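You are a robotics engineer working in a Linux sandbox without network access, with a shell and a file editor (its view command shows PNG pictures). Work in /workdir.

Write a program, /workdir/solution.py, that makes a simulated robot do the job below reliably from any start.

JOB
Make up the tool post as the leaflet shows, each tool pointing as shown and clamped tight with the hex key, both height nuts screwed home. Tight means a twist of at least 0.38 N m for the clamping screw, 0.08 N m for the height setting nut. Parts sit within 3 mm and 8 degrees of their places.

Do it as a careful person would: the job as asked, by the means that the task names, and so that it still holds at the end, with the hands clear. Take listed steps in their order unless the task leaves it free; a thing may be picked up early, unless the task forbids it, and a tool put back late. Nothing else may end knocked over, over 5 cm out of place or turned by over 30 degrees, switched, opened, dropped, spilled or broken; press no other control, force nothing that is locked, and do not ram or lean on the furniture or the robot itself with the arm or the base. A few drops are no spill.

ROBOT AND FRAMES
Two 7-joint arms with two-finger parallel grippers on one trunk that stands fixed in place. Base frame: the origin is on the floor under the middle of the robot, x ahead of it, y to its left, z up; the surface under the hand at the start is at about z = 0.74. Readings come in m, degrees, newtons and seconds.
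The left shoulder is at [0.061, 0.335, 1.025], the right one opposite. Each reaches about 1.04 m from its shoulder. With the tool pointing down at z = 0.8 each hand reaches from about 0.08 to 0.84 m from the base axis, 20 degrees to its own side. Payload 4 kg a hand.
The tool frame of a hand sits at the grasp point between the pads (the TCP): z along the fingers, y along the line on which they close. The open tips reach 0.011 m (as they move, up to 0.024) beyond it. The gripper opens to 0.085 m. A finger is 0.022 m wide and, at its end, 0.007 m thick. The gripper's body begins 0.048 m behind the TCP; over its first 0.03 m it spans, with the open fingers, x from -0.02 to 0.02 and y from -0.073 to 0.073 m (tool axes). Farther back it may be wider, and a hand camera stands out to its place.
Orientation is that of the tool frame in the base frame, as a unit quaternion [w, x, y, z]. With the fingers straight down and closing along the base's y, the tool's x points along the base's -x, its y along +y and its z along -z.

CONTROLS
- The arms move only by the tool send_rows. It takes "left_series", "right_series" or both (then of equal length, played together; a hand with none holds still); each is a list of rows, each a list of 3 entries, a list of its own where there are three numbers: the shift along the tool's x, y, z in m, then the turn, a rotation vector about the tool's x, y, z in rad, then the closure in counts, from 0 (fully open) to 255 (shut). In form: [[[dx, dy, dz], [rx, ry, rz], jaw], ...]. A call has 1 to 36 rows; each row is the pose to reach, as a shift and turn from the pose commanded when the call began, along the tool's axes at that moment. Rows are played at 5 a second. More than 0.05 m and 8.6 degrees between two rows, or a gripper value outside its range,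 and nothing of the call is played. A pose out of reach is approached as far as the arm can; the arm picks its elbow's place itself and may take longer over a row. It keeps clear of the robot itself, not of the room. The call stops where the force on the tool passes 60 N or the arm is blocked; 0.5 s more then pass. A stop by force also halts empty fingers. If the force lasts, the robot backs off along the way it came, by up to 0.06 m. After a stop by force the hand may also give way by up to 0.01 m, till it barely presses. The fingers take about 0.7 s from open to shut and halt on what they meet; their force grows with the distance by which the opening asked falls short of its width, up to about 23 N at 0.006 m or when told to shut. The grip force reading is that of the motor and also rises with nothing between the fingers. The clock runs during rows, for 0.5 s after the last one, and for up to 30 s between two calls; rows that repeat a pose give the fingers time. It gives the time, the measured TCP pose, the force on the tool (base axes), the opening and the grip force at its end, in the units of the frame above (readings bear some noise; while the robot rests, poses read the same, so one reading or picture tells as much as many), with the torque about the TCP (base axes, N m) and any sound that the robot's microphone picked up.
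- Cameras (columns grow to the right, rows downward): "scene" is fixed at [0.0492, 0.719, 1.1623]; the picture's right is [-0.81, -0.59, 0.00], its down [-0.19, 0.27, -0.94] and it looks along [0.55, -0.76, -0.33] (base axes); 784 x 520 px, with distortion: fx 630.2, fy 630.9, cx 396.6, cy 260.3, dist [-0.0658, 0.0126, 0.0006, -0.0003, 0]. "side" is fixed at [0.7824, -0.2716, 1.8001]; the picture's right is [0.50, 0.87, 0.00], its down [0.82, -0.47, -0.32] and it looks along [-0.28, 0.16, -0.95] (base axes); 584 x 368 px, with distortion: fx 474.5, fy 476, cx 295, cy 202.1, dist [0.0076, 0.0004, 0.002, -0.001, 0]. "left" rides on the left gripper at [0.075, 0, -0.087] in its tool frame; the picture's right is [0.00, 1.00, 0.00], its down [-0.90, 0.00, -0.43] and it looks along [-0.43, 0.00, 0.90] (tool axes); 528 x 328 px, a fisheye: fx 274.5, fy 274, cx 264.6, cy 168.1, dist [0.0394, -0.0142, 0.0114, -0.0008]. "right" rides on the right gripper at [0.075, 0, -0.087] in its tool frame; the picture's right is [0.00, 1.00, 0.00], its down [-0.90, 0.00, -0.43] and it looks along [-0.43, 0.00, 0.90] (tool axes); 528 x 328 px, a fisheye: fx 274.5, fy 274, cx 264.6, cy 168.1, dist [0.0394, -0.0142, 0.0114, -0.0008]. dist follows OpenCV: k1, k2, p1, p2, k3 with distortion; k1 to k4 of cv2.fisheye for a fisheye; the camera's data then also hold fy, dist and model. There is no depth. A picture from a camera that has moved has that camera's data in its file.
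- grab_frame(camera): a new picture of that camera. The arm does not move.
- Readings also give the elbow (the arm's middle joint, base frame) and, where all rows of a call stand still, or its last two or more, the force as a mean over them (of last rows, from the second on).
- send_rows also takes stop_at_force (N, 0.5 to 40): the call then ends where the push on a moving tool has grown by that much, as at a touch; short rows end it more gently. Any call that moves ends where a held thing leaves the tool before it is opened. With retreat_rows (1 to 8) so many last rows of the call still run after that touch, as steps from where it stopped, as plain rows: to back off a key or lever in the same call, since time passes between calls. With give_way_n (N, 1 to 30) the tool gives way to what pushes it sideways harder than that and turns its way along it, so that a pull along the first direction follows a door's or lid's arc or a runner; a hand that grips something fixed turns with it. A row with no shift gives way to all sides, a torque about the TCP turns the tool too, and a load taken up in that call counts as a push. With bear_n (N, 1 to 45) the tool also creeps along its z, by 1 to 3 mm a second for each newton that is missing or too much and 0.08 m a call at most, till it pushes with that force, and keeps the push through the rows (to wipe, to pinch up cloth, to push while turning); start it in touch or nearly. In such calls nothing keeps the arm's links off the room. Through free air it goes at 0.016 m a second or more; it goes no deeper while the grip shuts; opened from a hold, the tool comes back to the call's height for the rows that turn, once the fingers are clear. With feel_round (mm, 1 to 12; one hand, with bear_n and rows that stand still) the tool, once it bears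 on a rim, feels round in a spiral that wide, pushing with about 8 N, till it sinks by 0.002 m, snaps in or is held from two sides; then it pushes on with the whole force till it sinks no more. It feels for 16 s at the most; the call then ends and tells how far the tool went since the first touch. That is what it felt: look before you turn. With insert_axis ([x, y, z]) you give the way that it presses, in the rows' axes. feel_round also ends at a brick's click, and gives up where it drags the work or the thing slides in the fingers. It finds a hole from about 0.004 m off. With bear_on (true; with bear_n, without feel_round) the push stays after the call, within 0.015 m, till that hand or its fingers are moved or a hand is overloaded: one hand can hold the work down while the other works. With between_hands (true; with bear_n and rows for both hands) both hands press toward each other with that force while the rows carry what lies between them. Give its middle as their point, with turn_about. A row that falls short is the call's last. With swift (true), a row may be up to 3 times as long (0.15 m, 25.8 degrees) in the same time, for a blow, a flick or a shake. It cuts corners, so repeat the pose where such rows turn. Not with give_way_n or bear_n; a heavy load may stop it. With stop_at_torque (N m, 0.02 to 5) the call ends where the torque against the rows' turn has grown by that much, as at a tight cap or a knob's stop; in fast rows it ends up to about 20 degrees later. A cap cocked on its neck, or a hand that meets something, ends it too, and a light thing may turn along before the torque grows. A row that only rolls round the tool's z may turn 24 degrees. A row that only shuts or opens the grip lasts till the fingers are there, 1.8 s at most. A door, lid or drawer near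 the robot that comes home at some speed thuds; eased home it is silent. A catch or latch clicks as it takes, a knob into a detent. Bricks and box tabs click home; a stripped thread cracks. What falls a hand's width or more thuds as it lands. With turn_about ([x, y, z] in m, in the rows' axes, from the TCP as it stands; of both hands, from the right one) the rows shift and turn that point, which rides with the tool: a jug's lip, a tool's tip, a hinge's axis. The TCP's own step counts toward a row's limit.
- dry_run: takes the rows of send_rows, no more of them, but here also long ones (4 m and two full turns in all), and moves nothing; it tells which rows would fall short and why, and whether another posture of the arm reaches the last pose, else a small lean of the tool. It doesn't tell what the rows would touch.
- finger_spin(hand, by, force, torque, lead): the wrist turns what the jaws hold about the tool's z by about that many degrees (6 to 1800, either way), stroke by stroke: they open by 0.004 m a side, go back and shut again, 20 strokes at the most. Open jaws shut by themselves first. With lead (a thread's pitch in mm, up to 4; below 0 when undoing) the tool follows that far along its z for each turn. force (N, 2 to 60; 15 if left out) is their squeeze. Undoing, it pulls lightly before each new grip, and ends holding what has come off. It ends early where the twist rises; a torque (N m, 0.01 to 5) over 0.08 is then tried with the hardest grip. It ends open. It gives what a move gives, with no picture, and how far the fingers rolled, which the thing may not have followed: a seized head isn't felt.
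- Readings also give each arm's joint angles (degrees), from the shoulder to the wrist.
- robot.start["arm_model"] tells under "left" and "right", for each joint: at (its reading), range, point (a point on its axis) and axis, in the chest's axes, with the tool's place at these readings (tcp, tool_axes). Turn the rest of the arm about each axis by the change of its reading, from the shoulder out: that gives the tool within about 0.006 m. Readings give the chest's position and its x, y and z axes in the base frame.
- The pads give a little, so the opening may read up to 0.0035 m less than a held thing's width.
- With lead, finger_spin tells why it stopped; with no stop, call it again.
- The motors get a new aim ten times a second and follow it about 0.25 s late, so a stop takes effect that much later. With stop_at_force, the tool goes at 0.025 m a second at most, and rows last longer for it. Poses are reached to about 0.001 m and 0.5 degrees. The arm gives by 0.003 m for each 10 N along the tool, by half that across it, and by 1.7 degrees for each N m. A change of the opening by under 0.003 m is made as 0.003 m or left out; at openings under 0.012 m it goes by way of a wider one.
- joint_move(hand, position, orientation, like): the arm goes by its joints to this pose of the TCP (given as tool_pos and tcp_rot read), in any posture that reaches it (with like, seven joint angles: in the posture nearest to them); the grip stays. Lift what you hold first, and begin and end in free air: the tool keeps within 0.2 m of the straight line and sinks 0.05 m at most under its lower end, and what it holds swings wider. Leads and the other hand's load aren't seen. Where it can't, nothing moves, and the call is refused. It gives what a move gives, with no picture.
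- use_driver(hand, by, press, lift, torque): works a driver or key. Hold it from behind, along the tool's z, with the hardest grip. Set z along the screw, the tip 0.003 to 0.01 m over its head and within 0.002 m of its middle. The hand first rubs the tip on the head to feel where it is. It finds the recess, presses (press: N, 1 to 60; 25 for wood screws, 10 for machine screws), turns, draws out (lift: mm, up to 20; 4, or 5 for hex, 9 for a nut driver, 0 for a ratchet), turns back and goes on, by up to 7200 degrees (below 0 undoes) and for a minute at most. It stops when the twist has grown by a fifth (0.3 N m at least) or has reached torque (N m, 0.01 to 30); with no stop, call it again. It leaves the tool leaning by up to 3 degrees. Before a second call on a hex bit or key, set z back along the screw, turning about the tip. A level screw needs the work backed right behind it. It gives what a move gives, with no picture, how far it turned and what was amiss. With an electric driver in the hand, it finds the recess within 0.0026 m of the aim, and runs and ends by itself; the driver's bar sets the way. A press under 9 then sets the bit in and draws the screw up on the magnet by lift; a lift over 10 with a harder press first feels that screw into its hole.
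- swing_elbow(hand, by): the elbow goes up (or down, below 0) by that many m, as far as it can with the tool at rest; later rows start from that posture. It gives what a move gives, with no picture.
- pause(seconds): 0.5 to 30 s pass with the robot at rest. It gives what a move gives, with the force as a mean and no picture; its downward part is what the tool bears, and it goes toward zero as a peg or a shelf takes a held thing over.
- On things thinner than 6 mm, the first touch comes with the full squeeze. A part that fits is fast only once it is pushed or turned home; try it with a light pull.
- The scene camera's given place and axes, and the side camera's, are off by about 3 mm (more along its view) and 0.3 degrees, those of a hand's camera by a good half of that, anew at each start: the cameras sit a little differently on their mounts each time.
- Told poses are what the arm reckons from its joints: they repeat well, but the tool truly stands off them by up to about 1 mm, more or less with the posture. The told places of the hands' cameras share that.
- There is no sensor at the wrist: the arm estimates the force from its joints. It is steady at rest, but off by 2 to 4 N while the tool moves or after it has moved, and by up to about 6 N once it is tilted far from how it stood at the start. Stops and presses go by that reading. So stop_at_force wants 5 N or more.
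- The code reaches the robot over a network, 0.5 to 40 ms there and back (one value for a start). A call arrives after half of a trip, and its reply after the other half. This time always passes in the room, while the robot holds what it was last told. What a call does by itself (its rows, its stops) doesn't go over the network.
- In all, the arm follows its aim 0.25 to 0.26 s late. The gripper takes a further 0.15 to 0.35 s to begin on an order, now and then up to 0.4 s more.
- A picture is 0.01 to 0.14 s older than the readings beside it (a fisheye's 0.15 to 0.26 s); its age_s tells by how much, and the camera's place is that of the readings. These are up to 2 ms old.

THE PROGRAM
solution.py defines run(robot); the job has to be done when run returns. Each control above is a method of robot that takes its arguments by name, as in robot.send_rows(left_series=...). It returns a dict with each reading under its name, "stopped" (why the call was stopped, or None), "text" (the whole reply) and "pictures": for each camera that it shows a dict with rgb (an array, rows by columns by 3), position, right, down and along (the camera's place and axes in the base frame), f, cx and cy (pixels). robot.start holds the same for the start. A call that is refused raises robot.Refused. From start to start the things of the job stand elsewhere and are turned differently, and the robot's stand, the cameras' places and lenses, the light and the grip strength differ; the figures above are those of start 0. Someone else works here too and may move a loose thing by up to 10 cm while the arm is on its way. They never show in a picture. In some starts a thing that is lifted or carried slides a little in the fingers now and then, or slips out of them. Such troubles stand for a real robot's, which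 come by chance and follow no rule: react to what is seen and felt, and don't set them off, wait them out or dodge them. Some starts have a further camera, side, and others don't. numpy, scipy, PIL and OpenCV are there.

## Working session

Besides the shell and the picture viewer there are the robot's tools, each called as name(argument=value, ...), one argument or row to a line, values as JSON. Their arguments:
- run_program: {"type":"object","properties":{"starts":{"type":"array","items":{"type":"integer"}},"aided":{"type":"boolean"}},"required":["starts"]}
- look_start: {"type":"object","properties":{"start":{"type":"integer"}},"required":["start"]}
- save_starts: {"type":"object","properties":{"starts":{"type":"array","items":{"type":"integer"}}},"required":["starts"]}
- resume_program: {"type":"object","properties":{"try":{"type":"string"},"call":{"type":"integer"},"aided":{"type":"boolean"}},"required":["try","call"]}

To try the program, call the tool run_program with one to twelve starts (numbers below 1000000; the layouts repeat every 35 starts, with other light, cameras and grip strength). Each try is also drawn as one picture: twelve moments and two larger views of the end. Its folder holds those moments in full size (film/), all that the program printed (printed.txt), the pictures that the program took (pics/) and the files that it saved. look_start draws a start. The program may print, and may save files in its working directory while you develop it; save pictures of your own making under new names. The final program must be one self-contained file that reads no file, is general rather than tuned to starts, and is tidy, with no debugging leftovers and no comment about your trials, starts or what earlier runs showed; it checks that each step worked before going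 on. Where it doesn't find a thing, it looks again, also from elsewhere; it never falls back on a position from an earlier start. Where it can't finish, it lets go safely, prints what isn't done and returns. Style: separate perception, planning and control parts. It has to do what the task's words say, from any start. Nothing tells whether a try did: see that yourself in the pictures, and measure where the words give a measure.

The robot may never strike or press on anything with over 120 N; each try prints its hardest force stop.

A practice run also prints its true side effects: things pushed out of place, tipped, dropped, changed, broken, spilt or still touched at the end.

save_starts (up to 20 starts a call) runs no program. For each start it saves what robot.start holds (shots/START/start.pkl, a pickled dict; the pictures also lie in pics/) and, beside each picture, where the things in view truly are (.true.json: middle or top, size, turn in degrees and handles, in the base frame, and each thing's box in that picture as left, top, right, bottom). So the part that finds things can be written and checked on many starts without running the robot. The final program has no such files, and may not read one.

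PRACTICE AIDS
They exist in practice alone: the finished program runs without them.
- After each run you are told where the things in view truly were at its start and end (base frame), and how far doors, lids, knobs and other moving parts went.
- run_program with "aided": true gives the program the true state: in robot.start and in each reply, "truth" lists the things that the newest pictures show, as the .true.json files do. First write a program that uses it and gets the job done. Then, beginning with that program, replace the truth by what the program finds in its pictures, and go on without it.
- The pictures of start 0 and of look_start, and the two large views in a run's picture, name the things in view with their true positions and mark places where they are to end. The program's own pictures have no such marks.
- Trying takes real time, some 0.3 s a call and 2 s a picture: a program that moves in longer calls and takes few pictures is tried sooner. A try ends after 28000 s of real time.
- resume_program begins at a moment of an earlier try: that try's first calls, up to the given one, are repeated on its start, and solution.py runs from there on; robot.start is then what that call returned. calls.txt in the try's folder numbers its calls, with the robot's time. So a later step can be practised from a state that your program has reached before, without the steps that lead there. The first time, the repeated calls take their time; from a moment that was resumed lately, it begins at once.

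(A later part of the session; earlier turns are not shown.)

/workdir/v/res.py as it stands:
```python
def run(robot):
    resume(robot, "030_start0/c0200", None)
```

View /workdir/v/a.png

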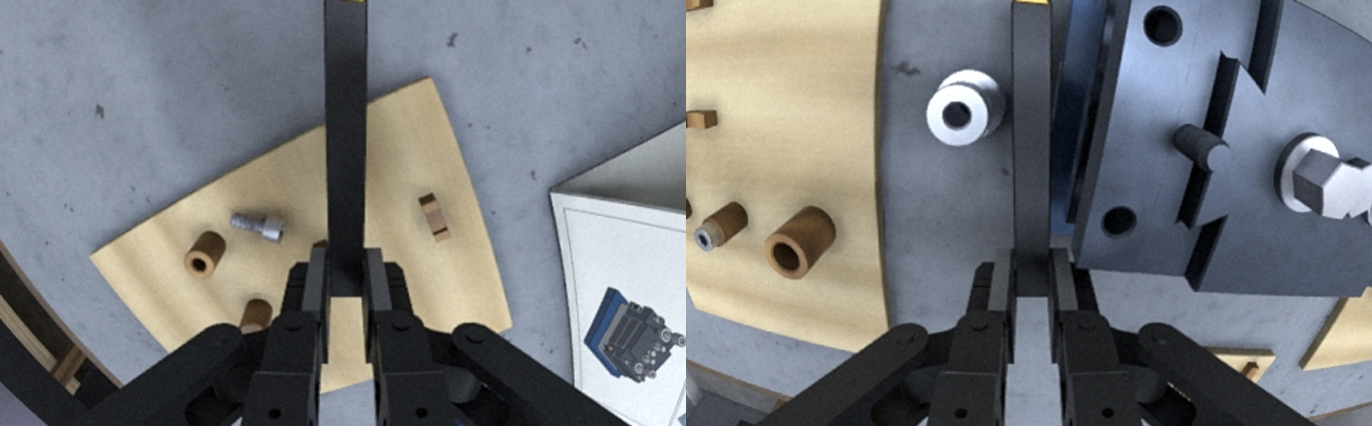

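```bash
cd /workdir; cut -c1-200 runs/021_start0/printed.txt | head -24; echo; grep -n -i -B1 -A12 'inspect tool' runs/020_start0/printed.txt | cut -c1-200 | head -70
```

```text
inspect tool [-0.63  0.37  0.55] 0.75 [676.28 309.19 754.96]
cost 2.6
pick strain 0.0 crowd 0.0
hover [ 0.01  0.08 -0.  ] 0.77
down None [ 0.59  0.47 -0.63] [ 1.5 -1.5 -0.3]
width 12.0 0.011800000000000001 22.9 [ 1.2 -1.4 -0.8]
lifted 0.012 [ 2.4  0.5 -3.3]
gauge [-0.08  0.32 -0.49] [ 0.53  0.83 -0.31] 0.83
   truth spare turning tool [0.676, 0.308, 0.805] 155.0 0
block [ 0.18 -1.04  0.  ] -0.0 0.76 [654.87 -20.52 740.  ]
gauge [-0.05 -0.62  1.03] [ 0.05 -1.38 -0.59] 0.68
   truth spare turning tool [0.638, 0.07, 0.787] 90.0 1
aim err [-15.67  84.15  40.49] [-0.3 -2.  -2.4]
== saved toolupleft after call 334 t 472.3 wall 57 cpu 3
  # 335 473.8 send_rows ['stopped in row 5 (left hand): the force on the tool changed by as much as was asked']
after [-16.12  79.79  39.98] [-1.2 -0.5 -4.3]
   truth spare turning tool [0.639, 0.059, 0.787] 90.0 1
block [0.03 0.65 0.  ] 0.06 0.74 [654.91 -19.87 740.  ]
   truth spare turning tool [0.63, 0.086, 0.746] -101.0 179
block [-0.06 -0.22 -0.  ] -0.03 0.72 [654.85 -20.09 740.  ]
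   truth spare turning tool [0.63, 0.086, 0.746] -101.0 179
== saved tools after call 346 t 483.7 wall 70 cpu 3
inspect screw [-0.43  0.26 -0.02] 0.8 [ 581.74 -258.45  764.85]
cost 0.2

6-   truth spare tool holder [0.655, 0.04, 0.798] 90.0 0
7:inspect tool [-0.46  0.03 -0.52] 0.76 [ 689.3  -304.93  754.98]
8-cost 3.22
9-pick strain 1.8544699266722777e-05 crowd 0.0
10-hover [ 0.01 -0.03 -0.  ] 0.74
11-down None [ 0.17 -0.41 -0.41] [-1.3 -0.1  0.5]
12-width 12.0 0.011800000000000001 22.9 [-1.3  0.   0.6]
13-lifted 0.012 [-1.2 -0.7 -1.3]
14-gauge [-0.09  0.58  0.02] [0.56 0.48 0.72] 0.64
15-   truth spare turning tool [0.689, -0.305, 0.806] 101.0 0
16-   truth spare turning tool [0.676, 0.309, 0.755] 155.0 0
17-block [-0.61  0.57 -0.  ] 0.15 0.7 [654.69 -19.48 740.  ]
18-gauge [-0.11 -0.46 -0.65] [ 0.12  0.47 -0.14] 0.69
19-   truth spare turning tool [0.635, -0.11, 0.786] -89.0 1
--
31-   truth spare turning tool [0.676, 0.309, 0.755] 155.0 0
32:inspect tool [-0.75  0.11  0.53] 0.76 [676.16 308.93 754.94]
33-cost inf
34-Traceback (most recent call last):
35-  File "<frozen runpy>", line 203, in _run_module_as_main
36-  File "<frozen runpy>", line 88, in _run_code
39-  File "solution.py", line 1550, in run
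40-    g, P = choose(crew, arm, part, pinches((gx, 0, 7), Y, -Z, 11.8, (0,), ((0, 5.5),)), [place(0, 1.5)])
41-           ~~~~~~^^^^^^^^^^^^^^^^^^^^^^^^^^^^^^^^^^^^^^^^^^^^^^^^^^^^^^^^^^^^^^^^^^^^^^^^^^^^^^^^^^^^^^^
42-  File "solution.py", line 1524, in choose
43-    assert np.isfinite(cost)
44-           ~~~~~~~~~~~^^^^^^
```

```bash
cd /workdir && ls && wc -l src/* && cat build.sh r.sh pr.sh ed.py devhooks.py
```

```text
__pycache__
build.sh
ctx.py
data.py
dev.py
devhooks.py
e1.py
e2.py
e3.py
e4.py
e5.py
e6.py
e7.py
e8.py
ed.py
ev.sh
exp.py
exp2.py
mont.py
mountL0.pkl
mounts.pkl
pics
pk.py
pr.sh
r.sh
runs
shapefit.py
shapes_dev.py
shots
solution.py
src
start0
t1.py
t10.py
t11.py
t12.py
t13.py
t2.py
t20.py
t21.py
t22.py
t23.py
t24.py
t3.py
t30.py
t4.py
t5.py
t6.py
t7.py
t8.py
t9.py
v
xh.py
   100 src/00_head.py
   143 src/10_solids.py
   101 src/12_shapes.py
   237 src/20_view.py
    23 src/25_coarse.py
   167 src/27_relief.py
   267 src/30_parts.py
    87 src/35_world.py
    72 src/40_reach.py
    93 src/42_terrain.py
    70 src/44_grasps.py
   146 src/46_plan.py
   148 src/60_arm.py
   153 src/70_crew.py
   134 src/72_handling.py
   296 src/80_fitting.py
   113 src/84_key.py
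    93 src/86_shove.py
    60 src/90_job.py
    80 src/base0.py
    50 src/cam.py
  2633 total
#!/bin/bash
# usage: build.sh dev [exp files]  -> development solution.py ; build.sh -> final
cd /workdir
if [ -n "$1" ]; then shift; cat src/[0-9]*.py devhooks.py "$@" > solution.py
else cat src/[0-9]*.py | grep -v -E '^\s*note\(|# dev$' > solution.py; fi
python3 -m py_compile solution.py && wc -l solution.py
#!/bin/bash
# usage: r.sh run/cNNNN ['last step']
cd /workdir; printf 'def run(robot):\n    resume(robot, "%s", %s)\n' "$1" "$([ -n "$2" ] && echo "'$2'" || echo None)" > v/res.py; ./build.sh dev v/res.py
#!/bin/bash
# usage: pr.sh run [from to]  -> condensed printout
awk -v a=${2:-0} -v b=${3:-99999} '{n=($1=="#"||$1=="==")?$2:$1; if(n ~ /^[0-9]+$/) c=n} c>=a && c<=b' runs/$1/printed.txt | uniq | sed -e 's/  */ /g' -e 's/np.float64//g' -e 's/array//g' | cut -c1-${W:-200}
def sub(path, old, new, count=1):
    path='/workdir/src/'+path; s=open(path).read(); assert old in s, (path, old); open(path,'w').write(s.replace(old,new,count))
def cut(path, a, b, new):
    path='/workdir/src/'+path; s=open(path).read(); i=s.index(a); j=s.index(b,i+1) if b else len(s); open(path,'w').write(s[:i]+new+s[j:])


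import pickle, time, os, re
np.set_printoptions(precision=2, suppress=True, linewidth=200)
_call = Arm.call
SHOTS = []
CALLS = [0]
T0 = time.time()
def look(self, name=''):
    pic = self.robot.grab_frame(camera=self.side)['pictures'][self.side]
    CALLS[0] += 1
    pickle.dump({'pic': pic, 'side': self.side, 'T': self.T, 'width': self.width, 'name': name, 'mount': self.mount}, open('s%04d.pkl' % CALLS[0], 'wb'))
    v = self.view(pic); v.number = CALLS[0]
    return v
def call(self, control, **a):
    CALLS[0] += 1
    try:
        return _call(self, control, **a)
    except Trouble as e:
        if 'refused' in str(e): CALLS[0] -= 1
        raise
    finally:
        r = self.readings
        ex = [l for l in r['text'].split('\n') if l and not l.startswith(('left_', 'right_', 'chest', 't:')) and 'joints allow' not in l]
        ex = [l.split('; the commanded')[0].replace('the force on the tool changed by as much as was asked', 'force') for l in ex]
        if ex: print('  #', CALLS[0], r.get('t'), control, ex, self.force)
Arm.look, Arm.call = look, call
GLOBALS = {'block': BLOCK, 'rest': REST, 'leaflet': LEAFLET, 'L': BOARDS[1], 'R': BOARDS[-1], **{'shape ' + k.name: k.shape for k in KINDS}, **{'kind ' + k.name: k for k in KINDS},
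           **{s.name: s for s in SEATS}, **{f'grasp {k.name} {i}': g for k in KINDS for i, g in enumerate(GRASPS[k])}}
CLASSES = {c.__name__: c for c in (Job, Arm, World, Body, Part, Reach)}
def save(job, name, step=None):
    ids = {id(v): k for k, v in GLOBALS.items()}; ids[id(job.robot)] = 'robot'; ids.update({id(c): 'class ' + n for n, c in CLASSES.items()}); ids[id(job.arms[0].readings)] = 'readings'
    class P(pickle.Pickler):
        def persistent_id(self, o): return 'view' if isinstance(o, View) else ids.get(id(o))
    with open(name + '.state', 'wb') as f: P(f).dump((job, CALLS[0], step, {k: v for k, v in job.arms[0].readings.items() if k not in ('pictures', 'truth')}))
def restore(robot, path):
    readings = {}
    class U(pickle.Unpickler):
        def persistent_load(self, k): return {'robot': robot, 'view': None, 'readings': readings}[k] if k in ('robot', 'view', 'readings') else CLASSES[k[6:]] if k.startswith('class ') else GLOBALS[k]
    job, CALLS[0], step, old = U(open('/workdir/runs/' + path + '.state', 'rb')).load()
    readings.update(old)
    if robot: readings.update(robot.start)
    for p in job.world.parts: p.views = []
    job.step = step
    return job
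def resume(robot, path, last=None):
    job = restore(robot, path)
    names = [n for n, _ in job.steps()]
    if last:
        steps = job.steps()[:names.index(last) + 1]; job.steps = lambda: steps
    job.carry_out(names.index(job.step))
def show(view, bodies, name, half=None, size=400):
    uv = view.project(apply(bodies[0].T, bodies[0].shape.corners)); c = (uv.min(0) + uv.max(0)) / 2; h = half or max((uv.max(0) - uv.min(0)).max() / 2 * 1.5, 30)
    s = size / 2 / h; M = np.array([[s, 0, size / 2 - s * c[0]], [0, s, size / 2 - s * c[1]]])
    im = cv2.warpAffine(view.rgb[:, :, ::-1].copy(), M, (size, size), flags=cv2.INTER_CUBIC); im = (255 * (im / 255.) ** 0.7).astype(np.uint8)
    for b in bodies[:1] + [b for b in bodies[1:] if np.linalg.norm(b.middle - bodies[0].middle) < 0.12]:
        t = Trace(b, view, 2, [o for o in bodies if o is not b])
        for p, k in zip(t.pixels, t.match()): cv2.circle(im, tuple(np.round((s * (p - c) + size / 2) * 16).astype(int).tolist()), 14, (0, int(255 * k), int(255 * (1 - k))), -1, cv2.LINE_AA, 4)
    cv2.putText(im, '%d %s' % (CALLS[0], name), (3, 14), 0, 0.5, (0, 255, 255), 1)
    cv2.imwrite('o%04d_%s.jpg' % (CALLS[0], name.replace(' ', '_')), im)
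def desc(steps): return ' | '.join('%s %s g%d tilt%d'%(s.action,s.arm.side[0],[k for k in GRASPS.values() if s.grasp in k][0].index(s.grasp),angle((s.T@s.grasp.T)[:3,2],-Z))+(' @%s'%np.round(s.T[:3,3],2) if s.action in('put','pass') else '') for s in steps)
def note(name, *values, view=None, bodies=(), steps=None, job=None):
    if job:
        print('==', CALLS[0], *values, 't', job.arms[0].readings['t'], 'wall', round(time.time() - T0), 'cpu', round(time.process_time()), flush=True)
        steps = vars(job).pop('steps', None); save(job, 'c%04d' % CALLS[0], values[0])
        if steps: job.steps = steps
        return
    print('  ', CALLS[0], name, *[round(float(v), 2) if isinstance(v, (float, np.floating)) else v for v in values], desc(steps) if steps else '', flush=True)
    if view is not None: show(view, bodies, name)
def truth(arm, name, radius=0.12):
    r = arm.robot.grab_frame(camera=arm.side); CALLS[0] += 1
    for t in r.get('truth') or []:
        if name in t['name'] and np.linalg.norm(np.array(t['centre'][:2]) - arm.T[:2, 3]) < radius: print('   truth', t['name'], t['centre'], t['yaw'], t['tilt'])
def nearest(w, kind, xy):
    return min((p for p in w.parts if p.kind is kind), key=lambda p: np.linalg.norm(p.middle[:2] - xy))
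def rel(crew, T): return (inverse(crew.world.block.T) @ T)[:3, 3] / MM
def at(crew, x, y, z, yaw=0): return crew.world.block.T @ pose(np.array([x, y, z]) * MM, rot(Z, yaw))
```

```bash
cd /workdir && cat src/00_head.py src/10_solids.py src/12_shapes.py
```

```text
"""Make up the quick-change tool post as its leaflet shows.

Sections: geometry, shapes of the things, perception, planning, control, and the job itself.
Lengths are in metres (the shape tables in millimetres), angles in degrees, poses are 4 x 4 matrices.
"""
import collections
import functools
import itertools
import math

import cv2
import numpy as np
from scipy.sparse import csgraph
from scipy.spatial import ConvexHull, cKDTree
from scipy.spatial.transform import Rotation

# ======================================================================================================
# Geometry
# ======================================================================================================

MM = 0.001
BENCH = 0.74
X, Y, Z = np.eye(3)


def unit(v):
    v = np.asarray(v, float)
    return v / (np.linalg.norm(v, axis=-1, keepdims=True) + 1e-12)


def spin(vector):
    """Rotation matrix of a rotation vector in radians."""
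    return cv2.Rodrigues(np.array(vector, float))[0]


def rotvec(matrix):
    return Rotation.from_matrix(matrix).as_rotvec()


def rot(axis, degrees):
    return spin(unit(axis) * math.radians(degrees))


def swing(a, b):
    """Rotation vector of the shortest turn from direction a to direction b."""
    c = np.cross(a, b)
    return unit(c) * math.atan2(np.linalg.norm(c), np.dot(a, b))


def angle(a, b):
    return math.degrees(math.acos(np.clip(unit(a) @ unit(b), -1, 1)))


def wrap(degrees):
    return (degrees + 180) % 360 - 180


def pose(position=(0, 0, 0), rotation=np.eye(3)):
    T = np.eye(4)
    T[:3, :3], T[:3, 3] = rotation, position
    return T


def inverse(T):
    return pose(-T[:3, :3].T @ T[:3, 3], T[:3, :3].T)


def apply(T, points):
    return np.asarray(points, float) @ T[:3, :3].T + T[:3, 3]


def shifted(T, shift):
    return pose(T[:3, 3] + shift, T[:3, :3])


def turned(T, rotation, about):
    """The pose T after a turn about a fixed point."""
    return pose(about + rotation @ (T[:3, 3] - about), rotation @ T[:3, :3])


def frame(z, y):
    """Rotation with the given z axis and a y axis as near to y as can be."""
    z = unit(z)
    x = unit(np.cross(y, z))
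    return np.c_[x, np.cross(z, x), z]


def between(point, low, high):
    """Whether a point lies between two corners, as seen from above."""
    return (low[:2] < point[:2]).all() and (point[:2] < high[:2]).all()


def heading(v):
    return math.degrees(math.atan2(v[1], v[0]))


def level(degrees):
    return rot(Z, degrees) @ X


# ======================================================================================================
# Shapes
# ======================================================================================================

class Solid:
    """A convex piece, given by its corners in millimetres."""

    def __init__(self, corners):
        self.corners = np.array(corners, float) * MM
        self.hull = ConvexHull(self.corners)
        _, first = np.unique(np.round(self.hull.equations, 5) + 0.0, axis=0, return_index=True)
        self.planes = self.hull.equations[first]

    def depth(self, points):
        """Signed distance, positive outside (a lower bound near the corners)."""
        return (points @ self.planes[:, :3].T + self.planes[:, 3]).max(-1)

    def edges(self, step):
        """Points on the edges, with their tangents."""
        points, tangents = [], []
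        for i, corners in enumerate(self.hull.simplices):
            for k, j in enumerate(self.hull.neighbors[i]):
                if j > i and self.hull.equations[i, :3] @ self.hull.equations[j, :3] < 0.999:
                    a, b = self.corners[np.delete(corners, k)]
                    n = max(1, round(np.linalg.norm(b - a) / step))
                    points.append(a + np.outer((np.arange(n) + 0.5) / n, b - a))
                    tangents.append(np.tile(unit(b - a), (n, 1)))
        return np.vstack(points), np.vstack(tangents)

    def skin(self, step):
        """Points spread over the surface."""
        points = []
        for a, b, c in self.corners[self.hull.simplices]:
            n = math.ceil(max(np.linalg.norm(b - a), np.linalg.norm(c - a), np.linalg.norm(c - b)) / step * 1.5)
            i, j = np.nonzero(np.add.outer(np.arange(n + 1), np.arange(n + 1)) <= n)
            points.append(a + np.outer(i / n, b - a) + np.outer(j / n, c - a))
        return np.vstack([self.corners, thin(np.vstack(points), step)])


class Round(Solid):
    """An upright cylinder."""

    def __init__(self, diameter, z0, z1, x=0.0, y=0.0):
        super().__init__([(*p, z) for p in polygon(16, diameter, x, y) for z in (z0, z1)])
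        self.middle, self.radius, self.ends = np.array([x, y, 0]) * MM, diameter / 2 * MM, (z0 * MM, z1 * MM)

    def depth(self, points):
        radial = np.linalg.norm(points[..., :2] - self.middle[:2], axis=-1) - self.radius
        return np.maximum(radial, np.maximum(self.ends[0] - points[..., 2], points[..., 2] - self.ends[1]))

    def edges(self, step):
        n = max(12, round(2 * math.pi * self.radius / step))
        out = np.array([level(360 * k / n) for k in range(n)])
        return (np.vstack([self.middle + out * self.radius + z * Z for z in self.ends]),
                np.tile(np.cross(Z, out), (2, 1)))

    def outline(self, eye, step):
        """Points on the two lines where the wall turns away from the eye."""
        to_eye = (eye - self.middle)[:2]
        reach = np.linalg.norm(to_eye)
        if reach < 1.5 * self.radius:
            return np.zeros((0, 3))
        n = max(1, round((self.ends[1] - self.ends[0]) / step))
        heights = self.ends[0] + (np.arange(n) + 0.5) / n * (self.ends[1] - self.ends[0])
        a = math.atan2(to_eye[1], to_eye[0]) + np.array([[-1], [1]]) * math.acos(self.radius / reach)
        return self.middle + np.stack(np.broadcast_arrays(self.radius * np.cos(a), self.radius * np.sin(a), heights),
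                                      -1).reshape(-1, 3)


def thin(points, step):
    return points[np.unique(np.floor(points / step + 0.37).astype(int), axis=0, return_index=True)[1]]


def polygon(n, diameter, x=0.0, y=0.0):
    return [(x + diameter / 2 * math.cos(2 * math.pi * k / n), y + diameter / 2 * math.sin(2 * math.pi * k / n))
            for k in range(n)]


def prism(outline, z0, z1):
    return Solid([(x, y, z) for x, y in outline for z in (z0, z1)])


def box(x0, x1, y0, y1, z0, z1):
    return Solid(list(itertools.product((x0, x1), (y0, y1), (z0, z1))))


def hexagon(across_flats, z0, z1):
    return prism(polygon(6, across_flats / math.cos(math.pi / 6)), z0, z1)


class Shape:
    """A thing made of convex pieces, less some holes, with the edges that a camera may see of it."""

    def __init__(self, name, solids, holes=(), step=1.5, skin_step=3.0, middle=None):
        self.name, self.solids, self.holes, self.step = name, solids, holes, step * MM
        self.planes = np.zeros((len(solids), max(len(s.planes) for s in solids), 4))
        for i, s in enumerate(solids):
            self.planes[i] = np.resize(s.planes, self.planes.shape[1:])
        self.corners = np.vstack([s.corners for s in solids])
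        self.middle = (self.corners.min(0) + self.corners.max(0)) / 2 if middle is None else np.array(middle) * MM
        self.radius = np.linalg.norm(self.corners - self.middle, axis=1).max()
        points, tangents = (np.vstack(v) for v in zip(*[s.edges(self.step) for s in [*solids, *holes]]))
        keep = np.flatnonzero(self._creased(points, tangents))
        keep = keep[np.unique(np.round(points[keep] / (0.6 * self.step)), axis=0, return_index=True)[1]]
        self.edge_points, self.edge_tangents = points[keep], tangents[keep]
        skin = np.vstack([s.skin(skin_step * MM) for s in solids])
        self.skin = skin[self.depth(skin) > -0.4 * MM]
        self.bulk = np.vstack([self.skin, *[(s.corners + 3 * s.corners.mean(0)) / 4 for s in solids]])

    def _creased(self, points, tangents):
        """Which points lie on a real edge, and not on the seam between two pieces."""
        u = unit(np.cross(tangents, [0.31, 0.53, 0.79]))
        a = np.linspace(0, 2 * math.pi, 24, endpoint=False)[:, None, None]
        ring = points + 0.3 * MM * (np.cos(a) * u + np.sin(a) * np.cross(tangents, u))
        filled = self.depth(ring) < 0
        for hole in self.holes:
            filled &= hole.depth(ring) > 0
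        share = filled.mean(0)
        return (share > 0.05) & (share < 0.95) & (abs(share - 0.5) > 0.07)

    def depth(self, points):
        return np.min([s.depth(points) for s in self.solids], 0)

    def hides(self, points, eye):
        """Which points this shape hides from the eye (all in the shape's frame)."""
        normals, offsets = self.planes[..., :3].astype(np.float32), self.planes[..., 3:].astype(np.float32)
        points = (points + 0.4 * MM * unit(eye - points)).astype(np.float32)
        slope = normals @ (eye.astype(np.float32) - points).T
        slope[slope == 0] = 1e-12
        t = -(normals @ points.T + offsets) / slope
        enter = (t * (slope < 0)).max(1).clip(0)
        leave = np.where(slope > 0, t, np.float32(1)).min(1).clip(None, 1)
        return (enter < leave).any(0)

    def edges(self, eye):
        """The edge points and their tangents that the eye sees (all in the shape's frame)."""
        walls = [s.outline(eye, self.step) for s in self.solids if isinstance(s, Round)]
        points = np.vstack([self.edge_points, *walls])
        tangents = np.vstack([self.edge_tangents, np.tile(Z, (len(points) - len(self.edge_points), 1))])
        seen = ~self.hides(points, eye)
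        return points[seen], tangents[seen]


BOTH = (1, -1)
BLOCK_TOP, HOLDER_HEIGHT, BOARD_TOP = 76, 37.5, 9

# The block: x runs along the tools, the dovetails are at +y and -y, z = 0 is the bench.
BLOCK = Shape('block', [
    prism([(a * x, b * y) for a in BOTH for b in BOTH for x, y in ((60, 80), (55, 85))], 0, 14),
    box(-37.7, 37.7, -69.8, 69.8, 14, 30), box(-41.9, 41.9, -41.9, 41.9, 30, BLOCK_TOP), hexagon(14.8, BLOCK_TOP, 83),
    *[prism([(-16.4, s * 41.9), (16.4, s * 41.9), (22.5, s * 50.9), (-22.5, s * 50.9)], 30, BLOCK_TOP) for s in BOTH]],
    [*[Round(15, 56, BLOCK_TOP, 0, s * 21) for s in BOTH],
     *[box(-8.3, 8.3, s * 30, s * 50.9, 45.7, 62.3) for s in BOTH]], step=3, skin_step=4)

# The holder: the groove is at -x, the slot for the tool at +x.
STUD_X, HOLE_X, HOLE_Y, SLOT_FLOOR = -4, 8.5, 26, 8.7
HOLDER = Shape('holder', [
    box(-8.4, 0, -42, 42, 0, HOLDER_HEIGHT), box(0, 17.5, -42, 42, 0, SLOT_FLOOR),
    box(0, 17.5, -42, 42, 23.7, HOLDER_HEIGHT), Round(7.3, HOLDER_HEIGHT, 55, STUD_X),
    *[prism([(-17.5, s * 17.6), (-8.4, s * 23.5), (-8.4, s * 42), (-17.5, s * 42)], 0, HOLDER_HEIGHT) for s in BOTH]],
    [Round(8.5, 30, HOLDER_HEIGHT, HOLE_X, s * HOLE_Y) for s in BOTH], step=2)

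# The tool: its point is at +x, with the gold insert on top.
TOOL = Shape('tool', [box(-54, 43.7, -5.9, 5.9, 0, 12), prism([(43.7, -5.9), (43.7, 5.9), (52.5, 0)], 0, 12),
                      prism([(43.7, -4.9), (43.7, 4.9), (54, 0)], 12, 13)], step=2, middle=(0, 0, 6))
INSERT = np.array([(45.5, -2, 13), (45.5, 0, 13), (45.5, 2, 13), (47.5, 0, 13), (49.5, 0, 13)]) * MM
PLUNGER = Shape('plunger', [box(-9.9, 9.9, -7.9, 7.9, 0, 15.9)])
PLUNGER_FACE = np.array([(-9.9, y, z) for y in (-3, 0, 3) for z in (5, 8, 11)]) * MM
SPINDLE = Shape('spindle', [Round(13.9, 0.4, 28), Round(21.4, 28, 31.6), hexagon(13.9, 31.6, 43.7)])
SCREW = Shape('screw', [Round(7, 0.3, 20), Round(12.7, 20, 28)], [Round(6.6, 24, 28)], step=1.2)
NUT = Shape('nut', [Round(29.5, 0, 4), Round(15.3, 4, 19.2), Round(21.8, 19.2, 31)], [Round(9.4, 0, 31)])


def hex_bar(*stations):
    """Pieces of a hexagonal bar that lies in the x-z plane, through stations (x, z, its direction there)."""
    rings = [[(x - r * math.sin(math.radians(a)), y, z + r * math.cos(math.radians(a))) for r, y in polygon(6, 6.9)]
             for x, z, a in stations]
    return [Solid(a + b) for a, b in zip(rings, rings[1:])]


# The hex key: the long arm runs up z from its tip, the short arm along +x.
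KEY = Shape('key', hex_bar((0, 0, 90), (0, 82.3, 90), (1.3, 87, 60), (4.7, 90.4, 30), (9.4, 91.7, 0), (32.7, 91.7, 0)),
            step=2, skin_step=2.5, middle=(0, 0, 55))
REST = Shape('rest', [box(-65, 65, -35, 35, 0, 8), *[box(x - 4, x + 4, -30, 30, 8, 16) for x in (-42.3, 42.3)]],
             step=3, skin_step=4)

SOCKETS = ((-50, 24, 39, 15), (5, 16.5, 31, 8.4), (55, 16.5, 31, 8.4))    # y, diameter, top, bore
SOCKET_X, SOCKET_FLOOR = -25, 11


def board_shape(side):
    cradles = [box(x - 4, x + 4, side * (20 + y0), side * (20 + y1), z0, z1) for x in (30, 90)
               for y0, y1, z0, z1 in ((-11.3, 11.3, BOARD_TOP, 16), (-11.3, -6.5, 16, 19.5), (6.5, 11.3, 16, 19.5))]
    return Shape('board', [box(-115, 115, -85, 85, 0, BOARD_TOP), *cradles,
                           *[Round(d, BOARD_TOP, top, SOCKET_X, side * y) for y, d, top, _ in SOCKETS]],
                 [Round(bore, BOARD_TOP, top, SOCKET_X, side * y) for y, _, top, bore in SOCKETS], step=3, skin_step=4)


BOARDS = {side: board_shape(side) for side in BOTH}
SLABS = (REST, *BOARDS.values())

# The leaflet stands on its lower edge and leans back, towards +x.
LEAFLET_UP = rot(Y, 32) @ Z
LEAFLET = Shape('leaflet', [Solid([up * LEAFLET_UP + y * Y + back * X
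                                   for up in (0, 305) for y in (-215, 215) for back in (0, 1.5)])], step=6, skin_step=8,
                middle=(0, 0, 0))
LEAFLET_STAND = Shape('stand', [Solid([(x, y, z) for y in (-170, 170) for x, z in ((5, 0), (170, 0), (90, 130))])],
                      step=20, skin_step=8)


def tip_reach(width):
    """How far the finger tips stand beyond the TCP at an opening (both in millimetres)."""
    return math.sqrt(57.5 ** 2 - (width / 2 - 5.5) ** 2) - 33


def pad_solids(width):
    tip = tip_reach(width)
    return [box(-11, 11, s * width / 2, s * (width / 2 + 7), tip - 37.5, tip) for s in BOTH]


@functools.cache
def hand_shape(width):
    """The gripper, its camera and the wrist in the tool frame, at an opening in whole millimetres."""
    h, tip = width / 2, tip_reach(width)
    backs = [box(-8, 8, s * (h + 7), s * (h + 13), tip - 37.5, tip - 6) for s in BOTH]
    links = [Solid([(a * x, s * y, z) for a in BOTH for x, y, z in (
        (15, h, tip - 36), (15, h + 15, tip - 34), (15, h + 36, tip - 39), (19, 69 + h / 7, -62),
        (20, 69 + h / 7, -92), (20, 6, -62), (20, 6, -92))]) for s in BOTH]
    return Shape('hand', [*pad_solids(width), *backs, *links, box(-20, 20, -40, 40, -104, -46), Round(80, -150, -102),
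                          box(-58, -30, -22, 22, -121, -82), box(36, 97, -16, 16, -126, -82),
                          box(30, 82, -48, 48, -175, -142), Round(96, -350, -150)], step=50, skin_step=10)


@functools.cache
def finger_screen(width):
    """The fingers, a little enlarged, as they stand in their camera's way."""
    h, tip = width / 2, tip_reach(width)
    return Shape('fingers', [solid for s in BOTH for solid in (
        box(-12, 12, s * (h + 0.3), s * (h + 15), tip - 38, tip + 1),
        Solid([(a * x, s * y, z) for a in BOTH for x, y, z in (
            (16, h - 1, tip - 34), (16, h + 16, tip - 31), (17, h + 39, tip - 37), (21, 78, -62), (21, 5, -62))]))],
        step=50, skin_step=50)
```

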